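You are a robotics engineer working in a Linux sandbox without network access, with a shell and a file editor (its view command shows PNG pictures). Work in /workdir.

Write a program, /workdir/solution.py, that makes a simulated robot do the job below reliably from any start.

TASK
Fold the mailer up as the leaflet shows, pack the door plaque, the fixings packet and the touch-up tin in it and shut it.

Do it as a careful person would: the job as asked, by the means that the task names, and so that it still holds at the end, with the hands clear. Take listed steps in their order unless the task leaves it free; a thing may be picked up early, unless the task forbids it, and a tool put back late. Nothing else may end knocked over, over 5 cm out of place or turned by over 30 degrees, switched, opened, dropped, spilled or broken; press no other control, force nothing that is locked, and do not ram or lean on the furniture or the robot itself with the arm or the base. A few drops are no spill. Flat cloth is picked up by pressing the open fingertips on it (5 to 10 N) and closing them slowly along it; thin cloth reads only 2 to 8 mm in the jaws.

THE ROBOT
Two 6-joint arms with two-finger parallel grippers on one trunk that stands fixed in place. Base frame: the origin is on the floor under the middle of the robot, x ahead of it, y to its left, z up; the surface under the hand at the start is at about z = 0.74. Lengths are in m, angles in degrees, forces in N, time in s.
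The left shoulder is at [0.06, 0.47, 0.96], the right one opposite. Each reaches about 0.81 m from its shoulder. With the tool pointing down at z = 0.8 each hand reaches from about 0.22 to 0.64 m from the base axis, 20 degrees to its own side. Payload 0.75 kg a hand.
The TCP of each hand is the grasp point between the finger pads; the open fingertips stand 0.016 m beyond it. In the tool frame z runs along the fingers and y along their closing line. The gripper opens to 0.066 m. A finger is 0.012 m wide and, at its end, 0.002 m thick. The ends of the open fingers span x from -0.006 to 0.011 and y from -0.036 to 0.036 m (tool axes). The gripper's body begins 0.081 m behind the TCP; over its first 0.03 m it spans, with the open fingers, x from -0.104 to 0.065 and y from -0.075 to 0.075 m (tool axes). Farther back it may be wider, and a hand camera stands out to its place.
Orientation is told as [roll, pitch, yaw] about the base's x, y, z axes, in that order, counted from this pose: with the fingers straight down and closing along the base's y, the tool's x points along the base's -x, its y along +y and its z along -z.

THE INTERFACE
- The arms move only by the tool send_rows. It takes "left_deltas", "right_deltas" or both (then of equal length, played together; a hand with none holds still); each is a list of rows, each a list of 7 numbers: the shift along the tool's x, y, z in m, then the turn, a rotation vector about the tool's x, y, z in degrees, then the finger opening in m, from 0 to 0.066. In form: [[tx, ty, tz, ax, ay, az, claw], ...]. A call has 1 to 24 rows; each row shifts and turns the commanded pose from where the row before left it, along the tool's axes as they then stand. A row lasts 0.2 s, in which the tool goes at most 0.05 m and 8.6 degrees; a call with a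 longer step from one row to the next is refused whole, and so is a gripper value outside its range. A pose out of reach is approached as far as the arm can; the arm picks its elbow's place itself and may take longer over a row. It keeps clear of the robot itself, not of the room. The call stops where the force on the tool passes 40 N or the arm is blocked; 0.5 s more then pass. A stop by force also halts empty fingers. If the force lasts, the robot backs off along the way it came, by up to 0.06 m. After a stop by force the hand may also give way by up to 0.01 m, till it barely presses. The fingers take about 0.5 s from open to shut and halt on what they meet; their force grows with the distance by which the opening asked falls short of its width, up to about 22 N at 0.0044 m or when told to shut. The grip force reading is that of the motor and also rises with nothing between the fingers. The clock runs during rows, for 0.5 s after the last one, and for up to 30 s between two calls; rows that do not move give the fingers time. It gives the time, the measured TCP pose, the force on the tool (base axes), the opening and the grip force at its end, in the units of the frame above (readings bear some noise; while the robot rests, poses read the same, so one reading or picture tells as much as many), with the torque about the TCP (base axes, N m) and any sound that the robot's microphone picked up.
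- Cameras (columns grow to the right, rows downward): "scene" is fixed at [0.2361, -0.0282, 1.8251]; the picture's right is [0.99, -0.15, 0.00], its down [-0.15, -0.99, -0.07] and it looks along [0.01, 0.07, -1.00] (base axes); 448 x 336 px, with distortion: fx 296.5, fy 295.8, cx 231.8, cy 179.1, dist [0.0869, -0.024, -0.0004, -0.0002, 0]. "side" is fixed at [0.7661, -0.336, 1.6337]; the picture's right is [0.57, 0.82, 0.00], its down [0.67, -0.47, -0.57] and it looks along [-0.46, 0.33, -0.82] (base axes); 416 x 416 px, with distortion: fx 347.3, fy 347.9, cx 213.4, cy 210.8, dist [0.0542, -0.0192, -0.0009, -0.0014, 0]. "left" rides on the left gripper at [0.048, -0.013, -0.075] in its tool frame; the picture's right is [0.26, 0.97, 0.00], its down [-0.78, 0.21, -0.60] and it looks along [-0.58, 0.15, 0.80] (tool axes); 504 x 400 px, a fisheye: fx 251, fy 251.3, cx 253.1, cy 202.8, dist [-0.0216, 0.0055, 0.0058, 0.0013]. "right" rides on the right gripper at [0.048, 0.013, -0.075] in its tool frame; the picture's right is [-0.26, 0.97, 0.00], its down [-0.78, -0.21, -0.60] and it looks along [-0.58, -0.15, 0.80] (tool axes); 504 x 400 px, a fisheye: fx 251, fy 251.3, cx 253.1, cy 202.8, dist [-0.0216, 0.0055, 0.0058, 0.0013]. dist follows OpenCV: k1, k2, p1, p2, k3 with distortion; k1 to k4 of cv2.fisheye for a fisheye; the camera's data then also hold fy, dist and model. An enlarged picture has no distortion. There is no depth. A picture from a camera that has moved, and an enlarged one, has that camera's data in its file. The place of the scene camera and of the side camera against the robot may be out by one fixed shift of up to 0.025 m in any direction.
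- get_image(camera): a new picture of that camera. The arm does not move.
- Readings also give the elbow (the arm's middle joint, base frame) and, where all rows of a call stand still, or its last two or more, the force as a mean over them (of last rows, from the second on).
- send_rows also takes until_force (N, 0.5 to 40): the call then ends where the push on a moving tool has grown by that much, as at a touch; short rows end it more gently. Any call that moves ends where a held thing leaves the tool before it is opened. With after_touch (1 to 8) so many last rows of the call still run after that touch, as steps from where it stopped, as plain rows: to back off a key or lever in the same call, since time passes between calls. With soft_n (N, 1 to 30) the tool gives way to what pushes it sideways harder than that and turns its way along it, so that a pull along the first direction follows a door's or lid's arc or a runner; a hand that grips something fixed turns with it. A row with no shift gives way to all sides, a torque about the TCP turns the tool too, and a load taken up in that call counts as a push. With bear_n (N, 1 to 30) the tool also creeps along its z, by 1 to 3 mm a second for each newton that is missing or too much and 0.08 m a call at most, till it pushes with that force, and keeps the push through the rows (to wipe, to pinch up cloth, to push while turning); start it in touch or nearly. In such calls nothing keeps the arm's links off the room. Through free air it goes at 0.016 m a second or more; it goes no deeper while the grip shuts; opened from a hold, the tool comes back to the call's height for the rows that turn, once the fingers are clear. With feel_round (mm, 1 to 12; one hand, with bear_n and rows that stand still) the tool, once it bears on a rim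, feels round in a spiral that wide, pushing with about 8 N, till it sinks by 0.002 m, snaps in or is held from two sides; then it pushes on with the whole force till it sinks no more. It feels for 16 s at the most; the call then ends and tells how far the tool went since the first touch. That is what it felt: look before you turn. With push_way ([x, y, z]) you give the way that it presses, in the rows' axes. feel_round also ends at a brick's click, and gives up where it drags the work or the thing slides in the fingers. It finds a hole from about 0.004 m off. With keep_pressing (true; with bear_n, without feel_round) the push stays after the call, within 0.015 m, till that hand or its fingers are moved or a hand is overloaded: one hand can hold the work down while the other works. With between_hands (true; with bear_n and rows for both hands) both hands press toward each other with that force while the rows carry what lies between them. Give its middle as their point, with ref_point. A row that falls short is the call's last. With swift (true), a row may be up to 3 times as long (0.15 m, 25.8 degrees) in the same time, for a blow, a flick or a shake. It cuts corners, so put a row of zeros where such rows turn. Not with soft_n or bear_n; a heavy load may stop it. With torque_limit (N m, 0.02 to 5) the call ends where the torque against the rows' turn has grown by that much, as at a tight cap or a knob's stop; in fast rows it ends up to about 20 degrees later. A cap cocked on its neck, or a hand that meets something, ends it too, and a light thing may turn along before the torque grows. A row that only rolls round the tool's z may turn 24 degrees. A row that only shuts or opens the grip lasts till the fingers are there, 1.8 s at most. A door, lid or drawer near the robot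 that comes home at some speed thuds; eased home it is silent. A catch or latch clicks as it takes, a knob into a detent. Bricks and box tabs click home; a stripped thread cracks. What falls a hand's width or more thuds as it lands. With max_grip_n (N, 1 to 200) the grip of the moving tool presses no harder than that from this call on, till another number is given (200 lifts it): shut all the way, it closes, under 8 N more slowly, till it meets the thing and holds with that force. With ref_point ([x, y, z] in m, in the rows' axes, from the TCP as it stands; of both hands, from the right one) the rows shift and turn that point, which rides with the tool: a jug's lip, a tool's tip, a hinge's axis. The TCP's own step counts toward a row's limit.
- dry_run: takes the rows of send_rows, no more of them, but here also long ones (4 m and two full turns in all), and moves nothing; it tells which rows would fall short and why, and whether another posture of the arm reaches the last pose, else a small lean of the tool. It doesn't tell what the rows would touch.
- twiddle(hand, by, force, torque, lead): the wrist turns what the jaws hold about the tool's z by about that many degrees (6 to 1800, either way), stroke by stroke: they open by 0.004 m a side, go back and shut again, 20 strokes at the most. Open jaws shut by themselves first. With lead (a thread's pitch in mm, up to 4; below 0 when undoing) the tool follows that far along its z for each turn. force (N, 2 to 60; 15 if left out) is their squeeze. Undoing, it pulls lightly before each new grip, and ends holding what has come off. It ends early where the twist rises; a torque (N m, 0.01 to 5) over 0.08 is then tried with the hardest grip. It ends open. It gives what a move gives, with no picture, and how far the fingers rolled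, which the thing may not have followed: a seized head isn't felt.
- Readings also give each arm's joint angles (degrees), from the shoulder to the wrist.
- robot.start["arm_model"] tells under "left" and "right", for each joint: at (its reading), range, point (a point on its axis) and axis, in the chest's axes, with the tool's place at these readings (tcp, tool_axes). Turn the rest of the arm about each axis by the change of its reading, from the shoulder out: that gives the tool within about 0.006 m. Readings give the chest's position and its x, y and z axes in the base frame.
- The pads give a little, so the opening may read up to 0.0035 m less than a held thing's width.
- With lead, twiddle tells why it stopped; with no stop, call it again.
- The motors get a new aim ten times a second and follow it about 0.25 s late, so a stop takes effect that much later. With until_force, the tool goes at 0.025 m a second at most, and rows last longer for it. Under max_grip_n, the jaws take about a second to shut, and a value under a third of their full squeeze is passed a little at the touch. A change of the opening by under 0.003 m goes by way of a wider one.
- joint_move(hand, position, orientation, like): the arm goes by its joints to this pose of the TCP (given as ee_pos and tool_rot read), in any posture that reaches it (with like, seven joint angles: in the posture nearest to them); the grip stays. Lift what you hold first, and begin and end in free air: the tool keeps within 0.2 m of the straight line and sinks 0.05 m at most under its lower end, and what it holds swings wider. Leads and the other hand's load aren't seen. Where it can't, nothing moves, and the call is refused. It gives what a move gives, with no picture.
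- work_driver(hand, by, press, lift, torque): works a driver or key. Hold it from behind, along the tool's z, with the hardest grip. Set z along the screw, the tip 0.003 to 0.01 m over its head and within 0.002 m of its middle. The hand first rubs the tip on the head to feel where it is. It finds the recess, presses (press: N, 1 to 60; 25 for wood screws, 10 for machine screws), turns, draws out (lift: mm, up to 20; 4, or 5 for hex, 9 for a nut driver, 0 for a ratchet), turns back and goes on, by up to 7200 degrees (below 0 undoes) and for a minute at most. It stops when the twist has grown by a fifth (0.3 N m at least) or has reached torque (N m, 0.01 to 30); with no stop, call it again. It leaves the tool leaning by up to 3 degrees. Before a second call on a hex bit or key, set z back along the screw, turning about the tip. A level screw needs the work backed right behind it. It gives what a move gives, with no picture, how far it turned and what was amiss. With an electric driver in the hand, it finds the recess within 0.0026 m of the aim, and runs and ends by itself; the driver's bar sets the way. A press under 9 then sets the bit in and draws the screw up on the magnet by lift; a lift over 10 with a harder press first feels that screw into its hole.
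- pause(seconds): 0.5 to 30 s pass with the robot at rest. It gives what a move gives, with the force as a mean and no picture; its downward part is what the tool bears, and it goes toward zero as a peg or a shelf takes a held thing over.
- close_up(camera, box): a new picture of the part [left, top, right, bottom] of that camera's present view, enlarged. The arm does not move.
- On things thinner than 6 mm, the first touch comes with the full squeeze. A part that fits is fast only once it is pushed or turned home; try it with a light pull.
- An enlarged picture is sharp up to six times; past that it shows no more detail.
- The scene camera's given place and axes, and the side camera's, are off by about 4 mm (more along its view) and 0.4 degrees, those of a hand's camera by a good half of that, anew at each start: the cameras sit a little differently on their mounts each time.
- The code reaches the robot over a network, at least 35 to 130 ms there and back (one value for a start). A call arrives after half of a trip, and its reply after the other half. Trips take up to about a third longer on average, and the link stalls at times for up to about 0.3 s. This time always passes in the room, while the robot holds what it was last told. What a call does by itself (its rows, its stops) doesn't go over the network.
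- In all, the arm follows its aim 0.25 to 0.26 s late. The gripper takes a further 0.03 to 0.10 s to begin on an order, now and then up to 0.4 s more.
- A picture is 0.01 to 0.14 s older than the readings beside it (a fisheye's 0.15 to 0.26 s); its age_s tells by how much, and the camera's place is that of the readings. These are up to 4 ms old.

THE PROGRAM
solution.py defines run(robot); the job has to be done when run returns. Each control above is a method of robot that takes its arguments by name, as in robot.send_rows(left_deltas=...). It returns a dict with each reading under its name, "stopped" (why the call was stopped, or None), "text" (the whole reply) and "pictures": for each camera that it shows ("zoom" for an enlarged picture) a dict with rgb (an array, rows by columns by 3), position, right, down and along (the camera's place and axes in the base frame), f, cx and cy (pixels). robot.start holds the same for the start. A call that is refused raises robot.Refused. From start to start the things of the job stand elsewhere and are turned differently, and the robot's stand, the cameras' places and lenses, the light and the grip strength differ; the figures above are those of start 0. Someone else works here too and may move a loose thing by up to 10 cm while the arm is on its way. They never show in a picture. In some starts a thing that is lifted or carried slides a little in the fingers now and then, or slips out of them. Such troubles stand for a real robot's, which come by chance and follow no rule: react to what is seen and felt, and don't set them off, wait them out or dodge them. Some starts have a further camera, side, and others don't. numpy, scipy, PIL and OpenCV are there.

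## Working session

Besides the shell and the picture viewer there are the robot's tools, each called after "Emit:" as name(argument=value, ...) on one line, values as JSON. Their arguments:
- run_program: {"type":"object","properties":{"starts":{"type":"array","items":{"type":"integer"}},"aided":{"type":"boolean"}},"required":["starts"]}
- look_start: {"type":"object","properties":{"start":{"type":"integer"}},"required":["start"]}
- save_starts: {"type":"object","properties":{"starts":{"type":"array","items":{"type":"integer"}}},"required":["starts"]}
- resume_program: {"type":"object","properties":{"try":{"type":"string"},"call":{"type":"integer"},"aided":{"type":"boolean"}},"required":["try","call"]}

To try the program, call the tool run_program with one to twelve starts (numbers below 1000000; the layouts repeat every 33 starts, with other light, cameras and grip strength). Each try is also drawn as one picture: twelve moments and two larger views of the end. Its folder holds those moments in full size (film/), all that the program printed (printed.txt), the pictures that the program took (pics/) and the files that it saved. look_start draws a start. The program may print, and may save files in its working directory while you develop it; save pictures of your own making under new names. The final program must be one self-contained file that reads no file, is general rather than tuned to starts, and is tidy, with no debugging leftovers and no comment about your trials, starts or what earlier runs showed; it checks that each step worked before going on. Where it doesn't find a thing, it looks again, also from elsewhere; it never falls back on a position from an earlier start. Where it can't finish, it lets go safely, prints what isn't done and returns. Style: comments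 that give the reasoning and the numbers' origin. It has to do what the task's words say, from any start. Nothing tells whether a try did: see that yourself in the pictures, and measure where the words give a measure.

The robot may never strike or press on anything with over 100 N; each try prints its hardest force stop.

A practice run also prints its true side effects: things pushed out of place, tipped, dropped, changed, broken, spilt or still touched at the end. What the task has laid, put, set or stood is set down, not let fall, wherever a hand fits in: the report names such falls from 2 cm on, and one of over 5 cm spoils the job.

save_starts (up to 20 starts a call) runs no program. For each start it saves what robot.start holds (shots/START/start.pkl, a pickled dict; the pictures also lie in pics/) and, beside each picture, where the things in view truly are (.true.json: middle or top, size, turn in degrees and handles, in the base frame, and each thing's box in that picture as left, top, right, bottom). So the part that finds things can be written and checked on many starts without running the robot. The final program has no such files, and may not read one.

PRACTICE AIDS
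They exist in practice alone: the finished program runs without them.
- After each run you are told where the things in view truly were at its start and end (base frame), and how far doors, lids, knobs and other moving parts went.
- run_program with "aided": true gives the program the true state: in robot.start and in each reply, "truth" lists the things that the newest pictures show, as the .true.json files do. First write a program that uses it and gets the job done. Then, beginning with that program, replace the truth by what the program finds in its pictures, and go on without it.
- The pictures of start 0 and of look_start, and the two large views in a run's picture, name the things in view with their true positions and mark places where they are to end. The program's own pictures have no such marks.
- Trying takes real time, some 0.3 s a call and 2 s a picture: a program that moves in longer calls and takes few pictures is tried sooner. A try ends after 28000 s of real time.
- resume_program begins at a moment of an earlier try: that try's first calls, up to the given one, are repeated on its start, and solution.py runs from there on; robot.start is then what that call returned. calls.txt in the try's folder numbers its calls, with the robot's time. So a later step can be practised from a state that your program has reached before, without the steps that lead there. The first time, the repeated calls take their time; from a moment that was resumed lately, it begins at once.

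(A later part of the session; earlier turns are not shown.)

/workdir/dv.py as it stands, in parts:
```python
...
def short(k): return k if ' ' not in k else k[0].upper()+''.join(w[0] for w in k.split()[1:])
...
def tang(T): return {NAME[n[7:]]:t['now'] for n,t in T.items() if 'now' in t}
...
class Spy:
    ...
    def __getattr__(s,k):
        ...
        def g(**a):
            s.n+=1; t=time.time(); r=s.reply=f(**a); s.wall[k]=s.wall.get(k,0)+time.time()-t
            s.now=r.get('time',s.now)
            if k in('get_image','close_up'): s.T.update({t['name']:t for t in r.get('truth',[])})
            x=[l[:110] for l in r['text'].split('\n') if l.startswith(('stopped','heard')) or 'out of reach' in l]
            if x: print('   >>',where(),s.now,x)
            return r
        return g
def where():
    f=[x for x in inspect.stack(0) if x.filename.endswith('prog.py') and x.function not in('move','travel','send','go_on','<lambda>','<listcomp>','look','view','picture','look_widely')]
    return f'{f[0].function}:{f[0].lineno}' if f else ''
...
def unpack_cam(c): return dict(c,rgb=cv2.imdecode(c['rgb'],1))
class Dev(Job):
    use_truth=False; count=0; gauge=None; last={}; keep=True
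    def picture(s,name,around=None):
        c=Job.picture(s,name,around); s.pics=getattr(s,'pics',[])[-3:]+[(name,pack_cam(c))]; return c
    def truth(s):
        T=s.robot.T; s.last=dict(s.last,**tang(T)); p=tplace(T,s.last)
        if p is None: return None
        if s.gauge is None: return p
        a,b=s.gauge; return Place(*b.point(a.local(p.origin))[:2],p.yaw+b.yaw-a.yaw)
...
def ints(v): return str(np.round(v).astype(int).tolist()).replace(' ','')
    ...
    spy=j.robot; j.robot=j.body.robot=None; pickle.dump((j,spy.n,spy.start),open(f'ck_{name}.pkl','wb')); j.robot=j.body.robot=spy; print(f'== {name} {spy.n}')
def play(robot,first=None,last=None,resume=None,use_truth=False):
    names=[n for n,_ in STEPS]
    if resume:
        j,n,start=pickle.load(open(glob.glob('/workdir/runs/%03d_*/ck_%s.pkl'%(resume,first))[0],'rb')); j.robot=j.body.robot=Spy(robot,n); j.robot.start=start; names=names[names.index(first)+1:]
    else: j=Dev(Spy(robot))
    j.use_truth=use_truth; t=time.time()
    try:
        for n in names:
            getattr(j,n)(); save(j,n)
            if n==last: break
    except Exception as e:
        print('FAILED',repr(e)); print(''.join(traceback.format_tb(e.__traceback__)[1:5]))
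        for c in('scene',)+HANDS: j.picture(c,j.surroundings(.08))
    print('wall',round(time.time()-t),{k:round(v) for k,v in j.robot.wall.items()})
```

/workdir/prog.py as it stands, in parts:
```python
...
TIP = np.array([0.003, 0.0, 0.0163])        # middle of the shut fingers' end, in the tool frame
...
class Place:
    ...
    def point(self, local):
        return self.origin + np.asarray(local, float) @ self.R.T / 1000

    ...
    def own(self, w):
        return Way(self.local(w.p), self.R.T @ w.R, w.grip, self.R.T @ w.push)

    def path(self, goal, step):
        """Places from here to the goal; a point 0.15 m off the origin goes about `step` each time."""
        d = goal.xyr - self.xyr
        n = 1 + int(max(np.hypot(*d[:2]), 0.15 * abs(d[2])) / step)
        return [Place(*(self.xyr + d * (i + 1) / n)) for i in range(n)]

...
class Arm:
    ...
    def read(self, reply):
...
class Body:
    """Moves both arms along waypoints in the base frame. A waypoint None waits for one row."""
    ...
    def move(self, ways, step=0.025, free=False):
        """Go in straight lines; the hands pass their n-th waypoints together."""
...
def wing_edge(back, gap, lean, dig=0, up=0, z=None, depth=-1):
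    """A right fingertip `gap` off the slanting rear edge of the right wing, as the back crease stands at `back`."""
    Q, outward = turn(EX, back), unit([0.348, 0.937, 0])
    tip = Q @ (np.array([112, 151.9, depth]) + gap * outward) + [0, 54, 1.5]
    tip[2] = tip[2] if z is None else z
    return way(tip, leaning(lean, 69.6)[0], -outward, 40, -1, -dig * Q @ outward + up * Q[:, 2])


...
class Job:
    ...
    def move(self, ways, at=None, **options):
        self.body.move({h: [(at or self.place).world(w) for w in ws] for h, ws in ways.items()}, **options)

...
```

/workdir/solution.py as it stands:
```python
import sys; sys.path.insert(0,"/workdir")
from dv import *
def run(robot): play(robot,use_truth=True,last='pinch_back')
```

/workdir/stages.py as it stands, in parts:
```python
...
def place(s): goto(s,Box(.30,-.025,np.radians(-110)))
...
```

Emit:
run_program(starts=[27], aided=true)

```text
start 27: the program ran to its end; ended at 108 s after 76 calls; force stops 0; side effects: mailer is still touched; picture: runs/098_start27/film.png
truly, at the start (base frame, m): mailer middle [0.324, -0.002, 0.741], turned -87.0 degrees; door plaque middle [0.3, 0.336, 0.748], turned 127.0 degrees; mailer inside top [0.328, -0.002, 0.743], turned -87.0 degrees; fixings packet middle [0.381, -0.291, 0.748], turned 132.0 degrees; touch-up tin middle [0.486, -0.314, 0.748], turned -162.0 degrees; mailer left back ear middle [0.403, 0.116, 0.741], turned to 0.0 degrees (shut 90.0, open 0.0); mailer left lid wing middle [0.49, 0.112, 0.741], turned to 0.0 degrees (shut 90.0, open 0.0); mailer left outer wall middle [0.317, 0.124, 0.741], turned to -0.0 degrees (shut 90.0, open 0.0); mailer left wall top middle [0.316, 0.16, 0.741], turned to 0.0 degrees (shut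 90.0, open 0.0); mailer back wall middle [0.41, 0.002, 0.741], turned to -0.0 degrees (shut 90.0, open 0.0); mailer left inner wall middle [0.314, 0.195, 0.741], turned to 0.0 degrees (shut 90.0, open 0.0); mailer lid middle [0.495, 0.006, 0.741], turned to -0.0 degrees (shut 90.0, open 0.0); mailer left front ear middle [0.233, 0.107, 0.741], turned to -0.0 degrees (shut 90.0, open 0.0); mailer tuck flap middle [0.576, 0.011, 0.741], turned to -0.0 degrees (shut 90.0, open 0.0); mailer front wall middle [0.238, -0.006, 0.741], turned to 0.0 degrees (shut 90.0, open 0.0); mailer right back ear middle [0.414, -0.111, 0.741], turned to 0.0 degrees (shut 90.0, open 0.0)
truly, at the end (base frame, m): mailer middle [0.302, -0.03, 0.741], turned -110.0 degrees; door plaque middle [0.3, 0.336, 0.748], turned 127.0 degrees; mailer inside top [0.306, -0.031, 0.743], turned -110.0 degrees; fixings packet middle [0.388, -0.445, 0.748], turned -119.0 degrees; touch-up tin middle [0.495, -0.368, 0.748], turned 177.0 degrees; mailer back wall middle [0.383, -0.06, 0.741], turned to 0.0 degrees (shut 90.0, open 0.0); mailer right back ear middle [0.342, -0.166, 0.742], turned to 0.1 degrees (shut 90.0, open 0.0); mailer right outer wall middle [0.258, -0.148, 0.742], turned to 0.1 degrees (shut 90.0, open 0.0); mailer right wall top middle [0.246, -0.181, 0.742], turned to 0.2 degrees (shut 90.0, open 0.0); mailer front wall middle [0.221, 0.0, 0.742], turned to 0.1 degrees (shut 90.0, open 0.0); mailer right front ear middle [0.183, -0.107, 0.742], turned to 0.0 degrees (shut 90.0, open 0.0); mailer lid middle [0.463, -0.09, 0.742], turned to 0.3 degrees (shut 90.0, open 0.0); mailer right lid wing middle [0.426, -0.189, 0.742], turned to 1.3 degrees (shut 90.0, open 0.0); mailer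 right inner wall middle [0.233, -0.214, 0.742], turned to -0.0 degrees (shut 90.0, open 0.0); mailer left back ear middle [0.422, 0.047, 0.742], turned to 0.1 degrees (shut 90.0, open 0.0); mailer left outer wall middle [0.346, 0.088, 0.742], turned to 0.0 degrees (shut 90.0, open 0.0)
truly, parts that move: mailer left back ear turns from 90 (shut) to 0 (open) degrees: 0 at the start, 0 to 0.1 on the way, 0.1 at the end; mailer left lid wing turns from 90 (shut) to 0 (open) degrees: 0 at the start, 0 to 0 on the way, 0 at the end; mailer left outer wall turns from 90 (shut) to 0 (open) degrees: -0 at the start, -0 to -0 on the way, 0 at the end; mailer left wall top turns from 90 (shut) to 0 (open) degrees: 0 at the start, 0 to 0.2 on the way, 0.2 at the end; mailer back wall turns from 90 (shut) to 0 (open) degrees: -0 at the start, -0 to 0.3 on the way, 0 at the end; mailer left inner wall turns from 90 (shut) to 0 (open) degrees: 0 at the start, 0 to 0 on the way, 0 at the end; mailer lid turns from 90 (shut) to 0 (open) degrees: -0 at the start, -0.4 to 0.3 on the way, 0.3 at the end; mailer left front ear turns from 90 (shut) to 0 (open) degrees: -0 at the start, -0 to 0.1 on the way, 0.1 at the end
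#1 survey:1128 3s moved[2,-6,3] err[-2.4  4.8 -0. ]  sup[233,289]
#2 calibrate:1155 20s moved[2,-5,0] err[-2.3  4.8 -0. ]  sup[144,224]
misfit [1.6 3.7 1.8 2.5 2.8 2.7 1.9 2.1 1.4 1.8 2.8 1.7] gauge [0.2 3.7 0.1] scene [-0.  -0.2  0.2 -9.6  0.3 10.5]
  left [ 1.3  0.3  0.  -5.7  0.7 -2.6] [ 0.7 -5.1 -0.5]
  right [-0.3 -0.3  0.4  1.3 -0.2  0.8] [ 1.3  4.6 -0.9]
== survey 23
#3 plaque scene [302,340,127] 0.77 [2.1 0.3 0.1]
#4 packet scene [383,-284,132] 0.63 [ 1.   3.2 -0.1]
#5 up tin scene [486,-307,0] 0.64 [-0.5  3.1  0. ]
#6 packet right [383,-285,130] 0.40 [ 1.   2.2 -2.3]
#7 up tin right [490,-303,2] 0.72 [3.  7.1 0. ]
== clear_table 49
#8 drag_blank:1341 68s moved[0,0,0] err[ 0.   0.2 -0. ]  sup[193,199]
#9 drag_blank:1348 76s moved[0,3,-1] err[-0.4  0.   0. ]  sup[159,166]
== drag_blank 55
#10 pin_floor:1353 79s moved[0,0,0] err[-0.1  0.3  0. ]  sup[328,370]
== pin_floor 64
== pry_back 66
#11 lift_back:1375 107s moved[0,0,0] err[-0.2  0.4 -0. ] back=0(-1) lid=0(+1) sup[361,405]
FAILED Trouble('the back crease stands at 0 degrees, not 16 to 45')
  File "/workdir/prog.py", line 1376, in lift_back
    self.expect("back", 16, 45)
    ~~~~~~~~~~~^^^^^^^^^^^^^^^^
  File "/workdir/prog.py", line 1121, in expect
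    raise Trouble(f"the {hinge} crease stands at {self.angle[hinge]:.0f} degrees, not {low} to {high}")

wall 202 {'send_rows': 123, 'close_up': 14, 'get_image': 57}
```

View /workdir/runs/098_start27/film.png

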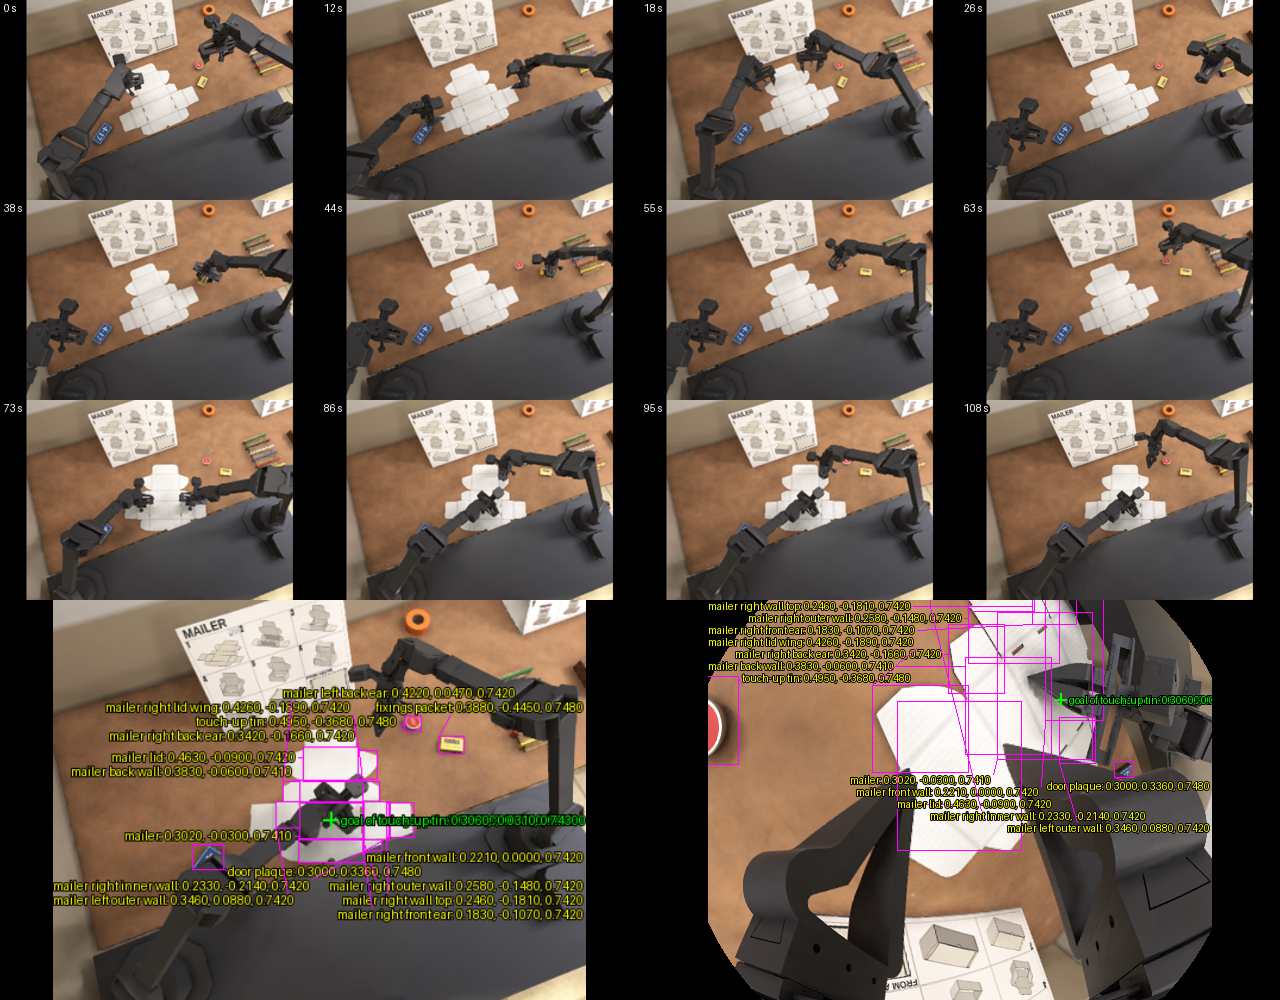

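```bash
cd /workdir; grep -n "^def " stages.py | head -80; sed -n '/^def wing_tip/,/^def back_fork/p' stages.py | head -90; tail -22 runs/098*/calls.txt
```

```text
3:def place(s): goto(s,Box(.30,-.025,np.radians(-110)))
4:def P(s,th,d,l=15,N=0,up=0,z=None,t=-1):
8:def H1(s,h,F=0): return s.box.pose((54,38,h),tilt(30,215),[-.6,.8,0],F=(0,0,-F))
9:def hold1(s):
14:def back1(s):
19:def back2(s):
27:def out(s): goto(s,Box(.43,-.03,np.radians(-118)))
28:def FK(s,th,X=76,r=58,t=-1.5,load=0,m=45,g=None,off=None,k=.48,alpha=None):
31:def H3(s,h,F=0): return s.box.pose((-25,-91,h),*ori(33,285,90),F=(0,0,-F))
32:def grip0(s):
40:def carry(s,to):
44:def turn1(s): carry(s,Box(.42,-.03,np.radians(-94)))
46:def FR(s,th,r,l,mu=15,g=.066,N=0,up=0,z=None,t=-1.5,X=-25,h='left'):
51:def G(s,th,down=8,X=-25,h='left',lead=4,g=None,r=33,mu=None,lift=0):
55:def EAR(s,h,sy,th,e1,r,e3,g,F=(0,0)):
60:def ear(s,h,sy,th,end=156):
71:def earFR(s): fix(s); s.B.travel(right=[s.box.pose((200,0,150),*ori(30,10,90),.04),PARK(s,'right')]); ear(s,'right',-1,85)
72:def earBR(s): fix(s); ear(s,'right',1,87)
73:def earFL(s): fix(s); ear(s,'left',-1,85)
74:def earBL(s): fix(s); ear(s,'left',1,77)
75:def PARK(s,h): return s.box.pose((SG[h]*175,-40,110),*ori(40,90-SG[h]*95,0),.04)
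76:def chain(o,t,i,c):
82:def SW(s,h,tip,lean,g,F=(0,0),Y=-28,fwd=0):
87:def HV(s,h,F=0,Y=-29): return s.box.pose((38,Y,h),*ori(*HVO),F=(0,0,-F))
88:def lift1(s):
102:def back5(s):
110:def unfork(s): s.B.move(right=[FK(s,84,160,105,t=-16,g=.04)]); see(s); st(s,'unforked'); fix(s)
114:def skeys(h): n=h[0].upper(); return ('outer'+n,'top'+n,'inner'+n,'earF'+n,'earB'+n,'back','front')
115:def sp(s,h): return lambda tag:st(s,tag,skeys(h),f=(-1,None) if h=='left' else (None,1),force=True)
116:def SC(s,h,o_,ti,lean,g=0,load=1,c=33,**k):
121:def SE(s,h,ti,c,lean,Y=-20,fwd=12):
123:def SP(s,h,g,down=0,z=26,Y=0,fwd=20,lean=0):
125:def rolled(s,h,q,deg):
128:def hook(s,h,up,down):
133:def hookR(s):
136:def hookL(s):
139:def roll(s,h):
145:def palm(s,h):
151:def rollR(s): roll(s,'right')
152:def rollL(s): roll(s,'left')
153:def palmR(s): palm(s,'right')
154:def palmL(s): palm(s,'left')
155:def holdR(s):
159:def earFL(s): fix(s); ear(s,'left',-1,85)
160:def earBL(s): fix(s); ear(s,'left',1,85)
164:def out(s): goto(s,Box(OUT[0],OUT[1],np.radians(OUT[2])))
166:def H3(s,h,F=0): return s.box.pose((-25,-91,h),*ori(*H3O),F=(0,0,-F))
167:def BH(s,th,down=0,ph=0,g=0,t=None,up=0):
170:def fork(s):
177:def shift(s,to,th=58):
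181:def carry2(s):
185:def lift2(s):
194:def mix(a,b,t):
197:def FP(s,th,most=0,load=1,gap=0):
204:def front3(s):
214:def earFL(s): fix(s); s.B.travel(left=[s.box.pose((-120,-70,140),*ori(25,190,50),.04),EAR(s,'left',-1,88,95,70,-10,.04)]); ear(s,'left',-1,angs(s)['front'])
215:def earBL(s): fix(s); ear(s,'left',1,angs(s)['back'])
216:def hook(s,h,up,down,Y=-28):
221:def hookL(s): fix(s); hook(s,'left',[BH(s,88,3),BH(s,76,ph=7),BH(s,70,ph=24),None],[BH(s,76,ph=8),BH(s,86,3),BH(s,92,16),None],Y=20)
222:def hookR(s):
225:def roll(s,h,Y0=-28):
231:def rollL(s): roll(s,'left',20)
232:def PW(s,h,g,z,Y,fwd,down=0,X=85,lean=0,out=6): return SW(s,h,(X,z),lean,g,(out,-down),Y=Y,fwd=fwd)
233:def palm(s,h):
242:def SP(s,h,g,down=0,z=30,Y=-6,fwd=30,lean=0):
244:def holdL(s):
248:def earBR(s): fix(s); ear(s,'right',1,angs(s)['back'])
249:def earFR(s): fix(s); s.B.travel(right=[s.box.pose((200,0,150),*ori(30,10,90),.04),EAR(s,'right',-1,88,95,70,-10,.04)]); ear(s,'right',-1,angs(s)['front'])
250:def palm(s,h):
257:def earBR(s): fix(s); s.B.travel(right=[EAR(s,'right',1,88,110,90,-10,.04)]); ear(s,'right',1,angs(s)['back'])
259:def click(s,h):
270:def clickL(s): click(s,'left')
271:def clickR(s): click(s,'right')
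273:def LID(b,lam):
276:def TF(s,lam,tau,g=0,lead=0,back=0,b=83,load=0):
280:def tuck1(s):
285:def unholdL(s):
288:def WING(b,lam,h,om):
290:def WF(s,h,lam,om,g=0,lead=0,back=0,b=83):
294:def both(f): return {h:f(h) for h in HANDS}
55 75.5 s close_up
56 79.1 s send_rows
57 79.2 s close_up
58 79.2 s get_image
59 79.4 s get_image
60 80.4 s send_rows
61 81.4 s send_rows
62 82.3 s send_rows
63 83.3 s send_rows
64 85.5 s send_rows
65 89.3 s send_rows
66 94.5 s send_rows
67 97.5 s send_rows
68 102.9 s send_rows
69 104.1 s send_rows
70 107.3 s send_rows
71 107.4 s close_up
72 107.5 s get_image
73 107.6 s get_image
74 108.0 s close_up
75 108.0 s get_image
76 108.1 s get_image
```

```bash
cd /workdir; sed -n 1,27p stages.py; grep -n "def pose\|def tilt\|def ori\|^TIP\|def tip" -A9 core.py | head -90; grep -l back1 runs/*/solution.py
```

```text
from har import *
u=unit([.348,.937,0]); E=np.array([112,205.9,0])
def place(s): goto(s,Box(.30,-.025,np.radians(-110)))
def P(s,th,d,l=15,N=0,up=0,z=None,t=-1):
    Q=RX(th); p=Q@(E+u*d-[0,54,-t])+[0,54,1.5]
    if z is not None: p[2]=z
    return s.box.pose(p,tilt(l,69.6),-u,.04,-1,-N*Q@u+up*Q[:,2])
def H1(s,h,F=0): return s.box.pose((54,38,h),tilt(30,215),[-.6,.8,0],F=(0,0,-F))
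def hold1(s):
    B=s.B
    B.move(left=[H1(s,60),H1(s,30)],right=[P(s,0,8,5,z=60),P(s,0,8,5,z=30)],free=True); see(s)
    B.move(left=[H1(s,12)],right=[P(s,0,8,5,z=12)],free=True); B.settle('left','right'); B.move(left=[H1(s,6),H1(s,6,14),None],step=.003); st(s,'held',force=True); s.h=H1(s,6,14); fix(s)
K=('back','lid','wingR','earBR','front')
def back1(s):
    B=s.B; p=lambda tag:st(s,tag,K,f=(None,-1)); N,l=12,5
    B.move(right=[P(s,0,5,l,z=4),P(s,0,4,l,z=0),P(s,0,4,l,z=0,up=-3),None,P(s,0,-1,l,z=0,N=N,up=-2),None,P(s,0,-1,l,z=0,N=N,up=-6),None],step=.004); p('dig')
    B.move(right=[P(s,t,-1,l+t/2,N=N,up=1+t/20) for t in(0,3,6,9,12,15,18,21,24,27)]+[None]*5); p('up')
    B.move(right=[P(s,t,-1,l+t/2,N=N*t/27) for t in(22,17,12,8)]+[P(s,7,8,10)]); p('let go')
def back2(s):
    B=s.B; p=lambda tag:st(s,tag,K,f=(None,-1))
    B.move(right=[P(s,0,10,35,z=8),P(s,0,6,35,z=1),P(s,0,6,35,z=1,up=-3),None,P(s,0,-7,35,z=1,up=-2,N=2),None],step=.006); p('under')
    A=lambda t,most=0:P(s,t,-7,38,t=-3,up=torque(t,most,.4)/.145)
    B.move(right=[A(t) for t in range(4,31,4)]); p(30)
    B.move(right=[A(t) for t in range(34,71,4)]+[None]*10); p(70)
    B.move(right=[A(t,70) for t in range(66,33,-4)]+[P(s,33,25,38,t=-8)]); p('rest')
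    B.move(right=[P(s,36,50,34)]); see(s); fix(s)
def out(s): goto(s,Box(.43,-.03,np.radians(-118)))
9:TIP = np.array([0.003, 0.0, 0.0163])
10-MAX_OPEN = 0.066
11-JOINTS = [0, 1, 3, 4, 5, 6]
12-LAG = np.radians([[-0.15, -1.85, -0.3, -0.1, -0.3, -0.3], [0.15, 0.25, 0.65, 0.3, 0.1, 0.1]])
13-
14-
15-STIFFNESS = np.array([140, 170, 250, 70, 100, 30.0])
16-
17-
18-def rot(v):
--
142:    def pose(self):
143-        return self.true(self.q)[:2]
144-
145-    @property
146-    def goal(self):
147-        return self.true(self.goal_q)[:2]
148-
149-    def in_tool(self, c):
150-        p, R = self.pose_read
151-        return carried(c, R.T, -R.T @ p)
runs/035_start27/solution.py
runs/036_start27/solution.py
runs/037_start27/solution.py
runs/038_start27/solution.py
runs/039_start27/solution.py
runs/040_start27/solution.py
runs/041_start27/solution.py
runs/043_start27/solution.py
runs/078_start27/solution.py
```

```bash
cd /workdir; cat har.py | head -80; grep -h "dig\|^up\|let go\|under\|held" runs/078*/printed.txt runs/043*/printed.txt runs/03[5-9]*/printed.txt | cut -c1-250
```

```text
"""development harness: stages with checkpoints"""
from dev import *
import glob
Body.take=_take=sys.modules['dev']._take
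class Counted:
    def __init__(s,robot,n=0): s.__dict__.update(r=robot,n=n,start=robot.start,Refused=robot.Refused)
    def __getattr__(s,k):
        f=getattr(s.r,k)
        def g(**a):
            s.n+=1; return f(**a)
        return g
class S: pass
def save(s,name):
    s.last=dict(LAST); B=s.B; rb=B.robot; rp=B.reply; B.robot=None; B.reply={k:v for k,v in rp.items() if k!='pictures'}
    pickle.dump((s,rb.n,rb.start),open(f'ck_{name}.pkl','wb')); B.robot=rb; B.reply=rp; print(f'== {name} call {rb.n}')
def play(robot,stages,resume=None):
    if resume:
        s,n,st=pickle.load(open(glob.glob('/workdir/runs/%03d_*/ck_%s.pkl'%resume)[0],'rb')); s.B.robot=Counted(robot,n); s.B.robot.start=st; LAST.update(getattr(s,'last',{}))
        d=max(np.abs(np.array(robot.start[h+'_ee_pos'])-s.B.reply[h+'_ee_pos']).max() for h in HANDS)
        if d>.001: print('RESUME MISMATCH',d)
    else:
        s=S(); s.B,s.box=begin(Counted(robot))
    for f in stages:
        f(s); save(s,f.__name__)
def see(s,*cams):
    T={}
    for c in cams or('scene','side'):
        if c in s.B.robot.start['pictures']: r=s.B.robot.get_image(camera=c); T.update({t['name']:t for t in r['truth']})
    s.B.reply=dict(s.B.reply,truth=list(T.values())); LAST.update(tang(s.B.reply))
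def shot(s,P=(0,0,30),half=60,cam='side'):
    r=zoom(s.B.robot,cam,s.B.robot.start['pictures'][cam],s.box.p(*P),half); return r
def ints(v): return str(np.round(v).astype(int).tolist()).replace(' ','')
def st(s,tag,keys=None,f=(0,0),force=False):
    B,box=s.B,s.box; r=B.reply; m=truth(r).get('mailer'); t=tang(r); LAST.update(t); o=f'{tag} {r["time"]:.0f}s'
    for h,k in zip(HANDS,f):
        if k is not None: o+=f' {h[0].upper()}'+ints(box.tip(B.arm[h],k))+('F'+ints(box.R.T@B.arm[h].force) if force else '')
    if m: o+=' M'+str(box.inv(np.array(m['centre'])).round().astype(int).tolist()).replace(' ','')+f"{m['yaw']-np.degrees(box.yaw):+.0f} t{m['tilt']}"
    print(o,' '.join(f'{k}={v:g}' for k,v in sorted(t.items()) if (k in keys if keys else abs(v)>.9)))
def drag(s,to,X=110,Y=40,F=5.5,lean=15,az=0):
    B,box=s.B,s.box
    P=lambda b,z,f=0,v=(0,0):{h:[b.pose((g*X,np.clip(Y-g*X*np.tan((box.yaw+to.yaw+np.pi)/2),-38,40),z),mir(tilt(lean,az),g),[-1,0,0],F=(0,0,-f))] for h,g in SG.items()}
    B.move(**P(box,60),free=True); B.move(**P(box,12),free=True)
    B.move(**{h:P(box,3)[h]+P(box,3,F)[h] for h in SG},step=.005)
    n=int(max(np.linalg.norm(to.o-box.o),abs(to.yaw-box.yaw)*X/1000)/.006)+1
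    W=[P(Box(*(box.o+(to.o-box.o)*t)[:2],box.yaw+(to.yaw-box.yaw)*t),3,F) for t in np.arange(1,n+1)/n]
    B.move(**{h:[w[h][0] for w in W]+[None] for h in SG}); s.box=to; st(s,'dragged',force=True)
    B.move(**{h:P(to,3)[h]+P(to,12)[h]+P(to,60)[h] for h in SG},step=.015)
    s.box=tbox(B.reply)
LOC=pickle.load(open('/workdir/cache/loc.pkl','rb')); LAST={}
def tbox(r):
    T=truth(r); LAST.update(tang(r)); F=fold(LAST); A,W=[],[]
    if 'mailer' in T: A.append([0,0]); W.append(T['mailer']['centre'][:2])
    now=tang(r)
    for n,t in T.items():
        if 'now' not in t: continue
        k=SHORT[n[7:]]; j=k; ok=True
        while PANELS[j]['parent']: ok&=j in now; j=PANELS[j]['parent']
        if ok:
            for p,w in zip(LOC[k],(t['centre'],t['pivot'])): A.append((F[k][:3,:3]@p+F[k][:3,3])[:2]); W.append(w[:2])
    A=np.array(A)/1000; W=np.array(W); a,w=A-A.mean(0),W-W.mean(0)
    yaw=np.arctan2(np.sum(a[:,0]*w[:,1]-a[:,1]*w[:,0]),np.sum(a*w)) if len(A)>3 else np.radians(T['mailer']['yaw'])
    return Box(*(W.mean(0)-rot([0,0,yaw])[:2,:2]@A.mean(0)),yaw)
def fix(s): s.box=tbox(s.B.reply); return s.box
def torque(th,most,k):
    """hinge moment at th degrees for a hinge that has been bent to `most` before"""
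    most=max(most,th,5); return max(0,k*np.radians(th-.58*(most-5)))
def RX(d): return rot([np.radians(d),0,0])
def notch(box,th,X,r,alpha,off,g,t=-1.5,most=0,T=0,k=1.0,load=1):
    """lower finger under the back wall's right corner"""
    Q=RX(th); a,o=np.radians([alpha,off]); ax=Q@np.array([np.cos(a)*np.cos(o),np.sin(a)*np.cos(o),np.sin(o)])
    f=load*torque(th,most,k)/(r/1000)
    return box.pose(Q@[X,r,t]+[0,54,1.5],-ax,-Q[:,2],g,1,Q@[0,-T*f,f])
def ori(lean,az,roll):
    z=tilt(lean,az); a=np.radians(az); y0=np.array([np.sin(a),-np.cos(a),0]); return z,rot(z*np.radians(roll))@y0
def goto(s,to,tol=.008):
    for i in range(3):
        if np.linalg.norm(to.o-s.box.o)<tol and abs(to.yaw-s.box.yaw)<.045: break
        drag(s,Box(*(to.o+.07*(to.o-s.box.o))[:2],to.yaw+.2*(to.yaw-s.box.yaw)),Y=40 if max(to.o[0],s.box.o[0])<.34 else 0)
    print('at',s.box.o.round(3).tolist(),round(np.degrees(s.box.yaw),1))
def ex(s,*skip,**ang):
under 35s R[108,201,2] M[-1,-2,1]+0 t0 back=0 earBR=0.1 front=0.2 lid=6.7 wingR=-1.3
held 74s L[-27,-92,5]F[3,4,20] R[72,86,48]F[-5,10,-5] M[0,-1,1]+0 t0 back=56.4 earBR=1.4 front=0 lid=8.5 wingR=-1.4
held 103s L[22,-9,25]F[-1,-7,16] R[77,101,38]F[-1,11,18] M[3,4,1]-1 t0 back=42.2 earFL=-50 earFR=-50 front=154.5 lid=18.2 outerL=0.3
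under 35s R[108,200,2] M[-1,-2,1]+0 t0 back=0 earBR=0.1 front=0.2 lid=6.7 wingR=-1.3
up 10.9 L [-126.2   -4.8   10.9] [ -6. -14.   3.] R [123.6   2.   11.7] [-10.   2.  -8.] M[-26.  16.   2.] -88.0 t0 
let go 29s L[61,46,8] R[113,212,15] M[71,14,1]-1 t0 
let go 33s L[54,45,6] R[113,209,10] M[3,3,1]+0 t0 
held 22s L[55,40,6]F[8,6,24] R[110,193,14]F[-1,0,3] M[0,0,1]+0 t0 
let go 35s L[54,40,6] R[113,212,10] M[0,0,1]+0 t0 lid=-1
dig 27s R[110,206,1] M[0,0,1]-1 t0 back=0 lid=-0 wingR=-0
up 30s R[110,206,10] M[0,0,1]-1 t0 back=2.1 lid=1.4 wingR=1.3
let go 32s R[113,211,3] M[0,0,1]-1 t0 back=0 lid=-0 wingR=0.5
dig 37s R[110,206,1] M[0,0,1]-1 t0 back=0 lid=-0 wingR=-0
up 40s R[111,206,8] M[0,0,1]-1 t0 back=1.7 lid=0.9 wingR=1.3
let go 42s R[113,210,4] M[0,0,1]-1 t0 back=0 lid=-0 wingR=0
```

```bash
cd /workdir; for r in 033 034 035 036 037 038 039 040 041 043 078; do echo "--- $r"; tail -n +2 runs/${r}_*/solution.py | grep -v "^from" | cut -c1-230 | head -8;  head -14 runs/${r}_*/printed.txt | cut -c1-170; done | head -190
```

```text
--- 033
def run(robot):
    B,box=begin(robot); sd=robot.start['pictures']['side']; a=B.arm['left']
    H=lambda h,F=0:box.pose((10,0,h),tilt(35,-10),[0,1,0],F=(0,0,-F))
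    L=lambda p,l=25,g=.04,F=(0,0,0):box.pose(p,tilt(l,180),[-1,0,0],g,1,F)
    def st(tag):
        m=truth(B.reply).get('mailer',{}); t=tang(B.reply)
        print(tag,B.reply['time'],box.tip(a,1),[t.get(k) for k in('outerL','topL','innerL')],box.inv(np.array(m['centre'])).round(0),m['tilt'],np.degrees(a.goal_q+a.bend-a.q)[0].round(2))
    B.move(right=[H(60),H(30)],left=[L((-235,0,60)),L((-235,0,30))],free=True); robot.get_image(camera='scene'); robot.get_image(camera='side')
in 12.2 [-226.4    0.4    0.2] [0.0, -0.0, -0.0] [0. 0. 1.] 0 0.72
9 14.0 [-226.     0.8   11.2] [2.3, 2.4, 2.2] [0. 0. 1.] 0 0.48
let go 15.7 [-229.2   -0.4    6.3] [0.4, 0.9, 1.0] [ 1. -0.  1.] 0 -0.19
in 19.0 [-225.5    0.7    0.2] [0.2, 0.9, 1.0] [ 1. -0.  1.] 0 0.55
30 21.9 [-216.3   -0.8   33.7] [10.2, 7.3, 6.6] [ 1. -0.  1.] 0 0.11
45 23.1 [-207.3    1.    47.9] [14.9, 10.3, 9.4] [ 1. -0.  1.] 0 0.19
held 28.6 [-205.2    2.    49.8] [16.3, 10.2, 9.4] [ 1. -0.  1.] 0 -0.06
off 30.4 [-238.9    1.1   17. ] [3.3, 0.8, 0.9] [ 1. -0.  1.] 0 0.04
under 31.8 [-224.7    3.1    2.2] [0.0, 0.6, 0.8] [ 2. -0.  1.] 0 1.46
   >> 32.9 ['stopped in row 3 (right hand): the force on the tool passed its limit at 40 N (the readings are from after the stop); the commanded pose is now the measured 
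65 32.9 [-218.6    6.6   12.5] [4.0, 0.8, 0.9] [10.  3.  1.] 0 0.0
down 34.7 [-123.4   -2.7   42.5] [4.1, 0.8, 0.9] [13.  4.  2.] 0 0.38
95 36.7 [-94.7  -2.4  45.9] [4.1, 0.8, 0.9] [13.  4.  1.] 0 0.08
   back 38.8 [-142.2   -2.9   25.2] [4.1, 0.8, 0.9] [13.  4.  1.] 0 0.46
--- 034
def run(robot):
    B,box=begin(robot); sd=robot.start['pictures']['side']; a=B.arm['left']
    H=lambda h,F=0:box.pose((25,0,h),tilt(28,-10),[0,1,0],F=(0,0,-F))
    L=lambda p,l=25,g=.04,F=(0,0,0):box.pose(p,tilt(l,180),[-1,0,0],g,1,F)
    def st(tag):
        m=truth(B.reply).get('mailer',{}); t=tang(B.reply)
        print(tag,B.reply['time'],box.tip(a,1),[t.get(k) for k in('outerL','topL','innerL')],box.inv(np.array(m['centre'])).round(0),m['tilt'],np.degrees(a.goal_q+a.bend-a.q)[0].round(2))
    B.move(right=[H(60),H(30)],left=[L((-235,0,60)),L((-235,0,30))],free=True); robot.get_image(camera='scene'); robot.get_image(camera='side')
in 11.9 [-227.     0.1    0.3] [0.0, -0.0, -0.0] [0. 0. 1.] 0 0.63
9 13.7 [-226.2    1.    11.1] [2.4, 2.1, 2.0] [0. 0. 1.] 0 0.44
let go 15.3 [-229.     0.5    6.4] [0.2, 0.9, 1.0] [0. 0. 1.] 0 -0.17
in 18.8 [-225.9    0.1    0.2] [0.2, 0.9, 1.0] [0. 0. 1.] 0 0.62
65 22.2 [-144.2    1.7  111.7] [58.5, 8.3, 7.6] [1. 1. 1.] 0 -0.01
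down 23.6 [-114.3    1.3   56.3] [-0.0, 114.2, 16.1] [1. 1. 1.] 0 -0.33
   >> 24.8 ['stopped in row 3 (left hand): the held thing left the tool; the commanded pose is now the measured one']
95 24.8 [-113.7    2.4   59.5] [3.5, 114.3, 13.4] [0. 1. 1.] 0 0.0
   back 26.8 [-137.2   -1.    32.8] [0.0, 116.2, 10.6] [1. 1. 1.] 0 0.02
95 28.8 [-93.    0.3  52.4] [38.8, 122.4, 10.8] [2. 2. 1.] 0 0.09
   back 34.5 [-138.9   -0.8   33.1] [0.1, 113.2, 8.8] [2. 2. 1.] 0 0.26
95 36.6 [-91.5  -0.3  52.8] [35.5, 122.4, 10.2] [5. 2. 1.] 0 -0.12
   back 49.1 [-138.    -1.7   31.5] [3.3, 91.2, 6.1] [18.  4.  2.] 0 0.18
95 51.2 [-91.7  -2.2  52.7] [21.8, 80.3, 6.0] [56.  6.  2.] 0 -0.22
--- 035
def place(s):
    s.box=drag(s.B,s.box,Box(.30,-.02,np.radians(-112))); print(s.box.o,np.degrees(s.box.yaw))
def back1(s):
    B,box=s.B,s.box; u=unit([.348,.937,0]); E=np.array([112,205.9,0])
    H=lambda h,F=0,inw=0:box.pose((54,42,h),tilt(30,215),[-.6,.8,0],F=(inw*u[0],inw*u[1],-F))
    def P(th,d,l=15,N=0,up=0,z=None):
        Q=rot([np.radians(th),0,0]); p=Q@(E+u*d-[0,54,.5])+[0,54,1.5]
        if z is not None: p[2]=z
press 6.5 L [-125.8   -1.7    3.1] [-20. -13.  26.] R [124.4   0.2   3.8] [ 9. -7. 25.] M[0. 0. 1.] -87.0 t0 
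   >> 7.5 ['stopped in row 2 (left hand): the force on the tool passed its limit at 40 N (the readings are from after the stop); the commanded pose is now the measured on
dragged 7.5 L [-137.2  -34.5    3.9] [ 5. 12. -1.] R [87.3 67.9  7. ] [10. -4.  4.] M[-25.  17.   1.] -88.0 t0 
up 10.9 L [-126.2   -4.8   10.9] [ -6. -14.   3.] R [123.6   2.   11.7] [-10.   2.  -8.] M[-26.  16.   2.] -88.0 t0 
[ 0.33 -0.    0.74] -88.0
== place call 7
Traceback (most recent call last):
  File "solution.py", line 20, in run
    def run(robot): play(robot,[place,back1])
                    ~~~~^^^^^^^^^^^^^^^^^^^^^
--- 036
def place(s):
    drag(s,Box(.295,-.025,np.radians(-115))); print(s.box.o,np.degrees(s.box.yaw))
def back1(s):
    B,box=s.B,s.box; u=unit([.348,.937,0]); E=np.array([112,205.9,0])
    H=lambda h,F=0,inw=0:box.pose((54,42,h),tilt(30,215),[-.6,.8,0],F=(inw*u[0],inw*u[1],-F))
    def P(th,d,l=15,N=0,up=0,z=None):
        Q=rot([np.radians(th),0,0]); p=Q@(E+u*d-[0,54,.5])+[0,54,1.5]
        if z is not None: p[2]=z
   >> 8.7 ["right hand out of reach, approached as far as the arm can: row 8 (row 8: the arm would meet the robot's body; short by 0.006 m and 2.0 degrees)"]
dragged 9s L[-127,-5,3] R[125,12,4] M[-3,7,1]+6 t0 topL=1
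   >> 9.6 ["right hand out of reach, approached as far as the arm can: row 1 (row 1: the arm would meet the robot's body; short by 0.013 m and 2.0 degrees)"]
[ 0.3  -0.03  0.74] -110.0
== place call 6
   >> 16.2 ['stopped in row 7 (left hand): the force on the tool passed its limit at 44 N (the readings are from after the stop); the commanded pose is now the measured o
down 18s L[61,46,8] R[110,213,4] M[74,22,2]-2 t0 
in 20s L[61,46,8] R[107,206,4] M[72,16,2]-1 t0 
3 21s L[61,46,8] R[102,194,11] M[71,14,1]-1 t0 
6 22s L[61,46,8] R[104,192,16] M[71,14,1]-1 t0 
9 23s L[61,46,8] R[107,191,25] M[71,14,1]-1 t0 
12 24s L[61,46,8] R[106,189,32] M[71,14,1]-1 t0 
16 25s L[61,46,8] R[106,186,41] M[71,14,1]-1 t0 
20 26s L[61,46,8] R[106,185,51] M[71,14,1]-1 t0 
--- 037
def place(s):
    drag(s,Box(.295,-.025,np.radians(-115))); print(s.box.o,np.degrees(s.box.yaw))
def back1(s):
    B,box=s.B,s.box; u=unit([.348,.937,0]); E=np.array([112,205.9,0])
    H=lambda h,F=0,inw=0:box.pose((54,42,h),tilt(30,215),[-.6,.8,0],F=(inw*u[0],inw*u[1],-F))
    def P(th,d,l=15,N=0,up=0,z=None):
        Q=rot([np.radians(th),0,0]); p=Q@(E+u*d-[0,54,.5])+[0,54,1.5]
        if z is not None: p[2]=z
dragged 9s L[-116,39,3] R[111,45,3] M[-3,7,1]+4 t0 
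[ 0.3  -0.02  0.74] -111.0
== place call 6
touch 17s L[54,44,7]F[-12,-14,10] R[106,192,14]F[-2,2,4] M[3,3,1]+0 t0 
4 18s L[54,45,7]F[2,5,12] R[106,192,13]F[0,1,5] M[4,4,1]+0 t0 
8 19s L[54,45,6]F[8,10,18] R[107,191,13]F[-1,1,5] M[4,4,1]+0 t0 
11 19s L[54,45,6]F[3,6,21] R[107,191,13]F[0,1,4] M[4,4,1]+0 t0 
14 20s L[54,45,6]F[2,3,24] R[107,191,13]F[2,-1,4] M[4,4,1]+0 t0 
down 22s L[54,45,6] R[113,209,3] M[4,4,1]+0 t0 
in 24s L[54,45,6] R[113,209,4] M[3,3,1]+0 t0 
3 25s L[54,45,6] R[105,193,7] M[3,3,1]+0 t0 
6 26s L[54,45,6] R[108,191,14] M[3,3,1]+0 t0 
9 27s L[54,45,6] R[107,191,23] M[3,3,1]+0 t0 
12 28s L[54,45,6] R[107,189,29] M[3,3,1]+0 t0 
--- 038
def place(s):
    drag(s,Box(.295,-.025,np.radians(-115))); print(s.box.o,np.degrees(s.box.yaw))
u=unit([.348,.937,0]); E=np.array([112,205.9,0])
def P(s,th,d,l=15,N=0,up=0,z=None):
    Q=rot([np.radians(th),0,0]); p=Q@(E+u*d-[0,54,.5])+[0,54,1.5]
    if z is not None: p[2]=z
    return s.box.pose(p,tilt(l,69.6),-u,.04,-1,-N*Q@u+[0,0,up])
def hold1(s):
dragged 9s L[-116,39,3] R[112,45,4] M[-3,6,1]+4 t0 
[ 0.3  -0.02  0.74] -111.41562265037163
== place call 6
over 20s L[53,39,12]F[0,-2,-8] R[116,212,10]F[0,0,4] M[0,0,1]+0 t0 
held 22s L[55,40,6]F[8,6,24] R[110,193,14]F[-1,0,3] M[0,0,1]+0 t0 
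== hold1 call 15
down 24s L[55,40,6] R[113,210,1] M[0,0,1]+0 t0 
in 26s L[55,40,6]F[6,5,25] R[113,210,1]F[-2,20,15] M[0,0,1]+0 t0 
3 27s L[55,40,6] R[111,205,9] M[0,0,1]+0 t0 back=2 lid=1 wingR=1
6 28s L[55,40,6] R[111,204,18] M[0,0,1]+0 t0 back=4 lid=3 wingR=3
9 29s L[55,40,6] R[111,203,26] M[0,0,1]+0 t0 back=6 lid=5 wingR=4
12 30s L[54,40,6] R[111,202,34] M[0,0,1]+0 t0 back=7 lid=7 wingR=6
16 31s L[54,40,6] R[106,188,41] M[0,0,1]+0 t0 lid=-1
20 32s L[54,40,6] R[107,184,51] M[0,0,1]+0 t0 lid=-1
--- 039
def place(s):
    drag(s,Box(.295,-.025,np.radians(-115))); print(s.box.o,np.degrees(s.box.yaw))
u=unit([.348,.937,0]); E=np.array([112,205.9,0])
def P(s,th,d,l=15,N=0,up=0,z=None):
    Q=rot([np.radians(th),0,0]); p=Q@(E+u*d-[0,54,.5])+[0,54,1.5]
    if z is not None: p[2]=z
    return s.box.pose(p,tilt(l,69.6),-u,.04,-1,-N*Q@u+[0,0,up])
def hold1(s):
down 24s R[112,211,1] M[1,0,1]-1 t0 back=0 lid=-0 wingR=-0
in 26s R[110,206,1] M[1,0,1]-1 t0 back=0 lid=-0 wingR=-0
dig 27s R[110,206,1] M[0,0,1]-1 t0 back=0 lid=-0 wingR=-0
15 28s R[110,206,1] M[0,0,1]-1 t0 back=0.2 lid=-0 wingR=0.1
28 29s R[110,206,2] M[0,0,1]-1 t0 back=0.3 lid=-0 wingR=0
up 30s R[110,206,10] M[0,0,1]-1 t0 back=2.1 lid=1.4 wingR=1.3
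let go 32s R[113,211,3] M[0,0,1]-1 t0 back=0 lid=-0 wingR=0.5
down 34s R[112,210,1] M[0,0,1]-1 t0 back=0 lid=-0 wingR=-0
in 36s R[111,206,1] M[0,0,1]-1 t0 back=0 lid=-0 wingR=-0
dig 37s R[110,206,1] M[0,0,1]-1 t0 back=0 lid=-0 wingR=-0
15 38s R[110,206,1] M[0,0,1]-1 t0 back=0.1 lid=-0 wingR=0.2
28 39s R[110,206,2] M[0,0,1]-1 t0 back=0.3 lid=-0 wingR=-0
up 40s R[111,206,8] M[0,0,1]-1 t0 back=1.7 lid=0.9 wingR=1.3
let go 42s R[113,210,4] M[0,0,1]-1 t0 back=0 lid=-0 wingR=0
--- 040
def place(s):
    drag(s,Box(.295,-.025,np.radians(-115))); print(s.box.o,np.degrees(s.box.yaw))
u=unit([.348,.937,0]); E=np.array([112,205.9,0])
def P(s,th,d,l=15,N=0,up=0,z=None):
    Q=rot([np.radians(th),0,0]); p=Q@(E+u*d-[0,54,.5])+[0,54,1.5]
    if z is not None: p[2]=z
    return s.box.pose(p,tilt(l,69.6),-u,.04,-1,-N*Q@u+[0,0,up])
def hold1(s):
dig 25s R[111,206,1] M[1,0,1]-1 t0 back=0 lid=-0 wingR=-0
6 27s R[111,205,18] M[1,0,1]-1 t0 back=4.1 lid=3 wingR=2.7
12 28s R[110,202,33] M[0,0,1]-1 t0 back=7.4 lid=6.5 wingR=5.2
16 29s R[111,199,44] M[0,0,1]-1 t0 back=10 lid=8.8 wingR=7
20 30s R[111,196,53] M[0,0,1]-1 t0 back=12.2 lid=11.2 wingR=8.2
24 31s R[107,180,60] M[0,0,1]-1 t0 back=0 lid=0.3 wingR=0.1
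let go 33s R[114,216,14] M[0,0,1]-1 t0 back=0 lid=0.3 wingR=0.1
dig 37s R[111,206,1] M[0,0,1]-0 t0 back=0 lid=0.3 wingR=0.1
6 38s R[112,204,17] M[0,0,1]-0 t0 back=3.6 lid=3.8 wingR=3.1
12 39s R[112,201,33] M[0,0,1]-0 t0 back=5.9 lid=9.4 wingR=6.2
16 40s R[111,198,42] M[0,0,1]-0 t0 back=8 lid=11.1 wingR=7.9
20 41s R[111,194,52] M[0,0,1]-0 t0 back=9.7 lid=14.6 wingR=10.6
24 42s R[111,188,61] M[0,0,1]-0 t0 back=10.3 lid=20.7 wingR=12.1
28 43s R[111,180,66] M[0,0,1]-0 t0 back=10.4 lid=27.6 wingR=12.9
--- 041
def run(robot): play(robot,[place,hold1,back1,back2,out,back3])
dragged 9s L[-116,39,3] R[111,45,3] M[-3,6,1]+4 t0 
at [0.305, -0.026, 0.74] -111.4
== place call 6
held 22s L[56,38,6]F[14,16,21] R[107,195,14]F[11,-7,3] M[0,0,1]+0 t0 
```

```bash
cd /workdir; python3 - <<'E'
s=open('dv.py').read()
s=s.replace("            if x: print('   >>',where(),s.now,x)\n","""            if x: print('   >>',where(),s.now,x)
            s.live={t['name']:t for t in r.get('truth',[])}
""")
s=s.replace("class Dev(Job):","""VERBOSE={}
_take=Body.take
def take(b,reply):
    _take(b,reply); j=VERBOSE.get('job'); w=where()
    if j and any(w.startswith(k) for k in VERBOSE['in']):
        o=f'    {w} {reply["time"]:.0f}s'
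        for h,a in b.arm.items():
            if h[0].upper() in VERBOSE['hands']:
                p,g=j.place.own(a.pose),j.place.own(a.goal); f=VERBOSE['finger']
                tip=p.p+p.R@(1000*TIP+[0,f*p.grip*500,0])
                o+=f' {h[0].upper()}{np.round(tip,1)} e{ints(p.p-g.p)} g{p.grip*1000:.1f} F{ints(np.array(reply[h+"_wrist_force"])@j.place.R)}'
        now=tang(b.robot.live); m=b.robot.live.get('mailer',{})
        print(o,' '.join(f'{short(k)}={v:g}' for k,v in now.items() if short(k) in VERBOSE['keys']),f't{m["tilt"]}' if m.get('tilt') else '')
    return reply
Body.take=take
class Dev(Job):""")
s=s.replace("use_truth=False):\n    names","use_truth=False,verbose='',hands='LR',finger=0,keys='',patch=None):\n    names")
s=s.replace("    j.use_truth=use_truth; t=time.time()","    j.use_truth=use_truth; t=time.time(); VERBOSE.update({'job':j,'in':verbose.split(),'hands':hands,'finger':finger,'keys':keys.split()})\n    if patch: return patch(j)")
open('dv.py','w').write(s)
E
cat > /tmp/x1.py <<'E'
import sys; sys.path.insert(0,"/workdir")
from dv import *
def P(self):
    VERBOSE['in']=['']
    low = dict(lean=5, z=0)
    for w in [wing_edge(0, 5, 5, z=4), wing_edge(0, 4, **low), wing_edge(0, 4, up=-3, **low), wing_edge(0, -1, dig=12, up=-2, **low), wing_edge(0, -1, dig=12, up=-6, **low)]:
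        self.move({"right": [w,None]}, step=0.004)
    print(self.robot.reply.get('pictures',{}).keys())
    self.picture('right'); self.picture('side',self.place.point(np.array([[80,180,0],[140,230,20]])))
    for a in range(0,28,6):
        self.move({"right": [wing_edge(b, -1, 5 + b / 2, 12, 1 + b / 20) for b in (a,a+3)]})
def run(robot): play(robot,first='pin_floor',resume=98,use_truth=True,hands='R',finger=-1,keys='back lid Rw',patch=P)
E
cp /tmp/x1.py solution.py
```

```text
(no output)
```

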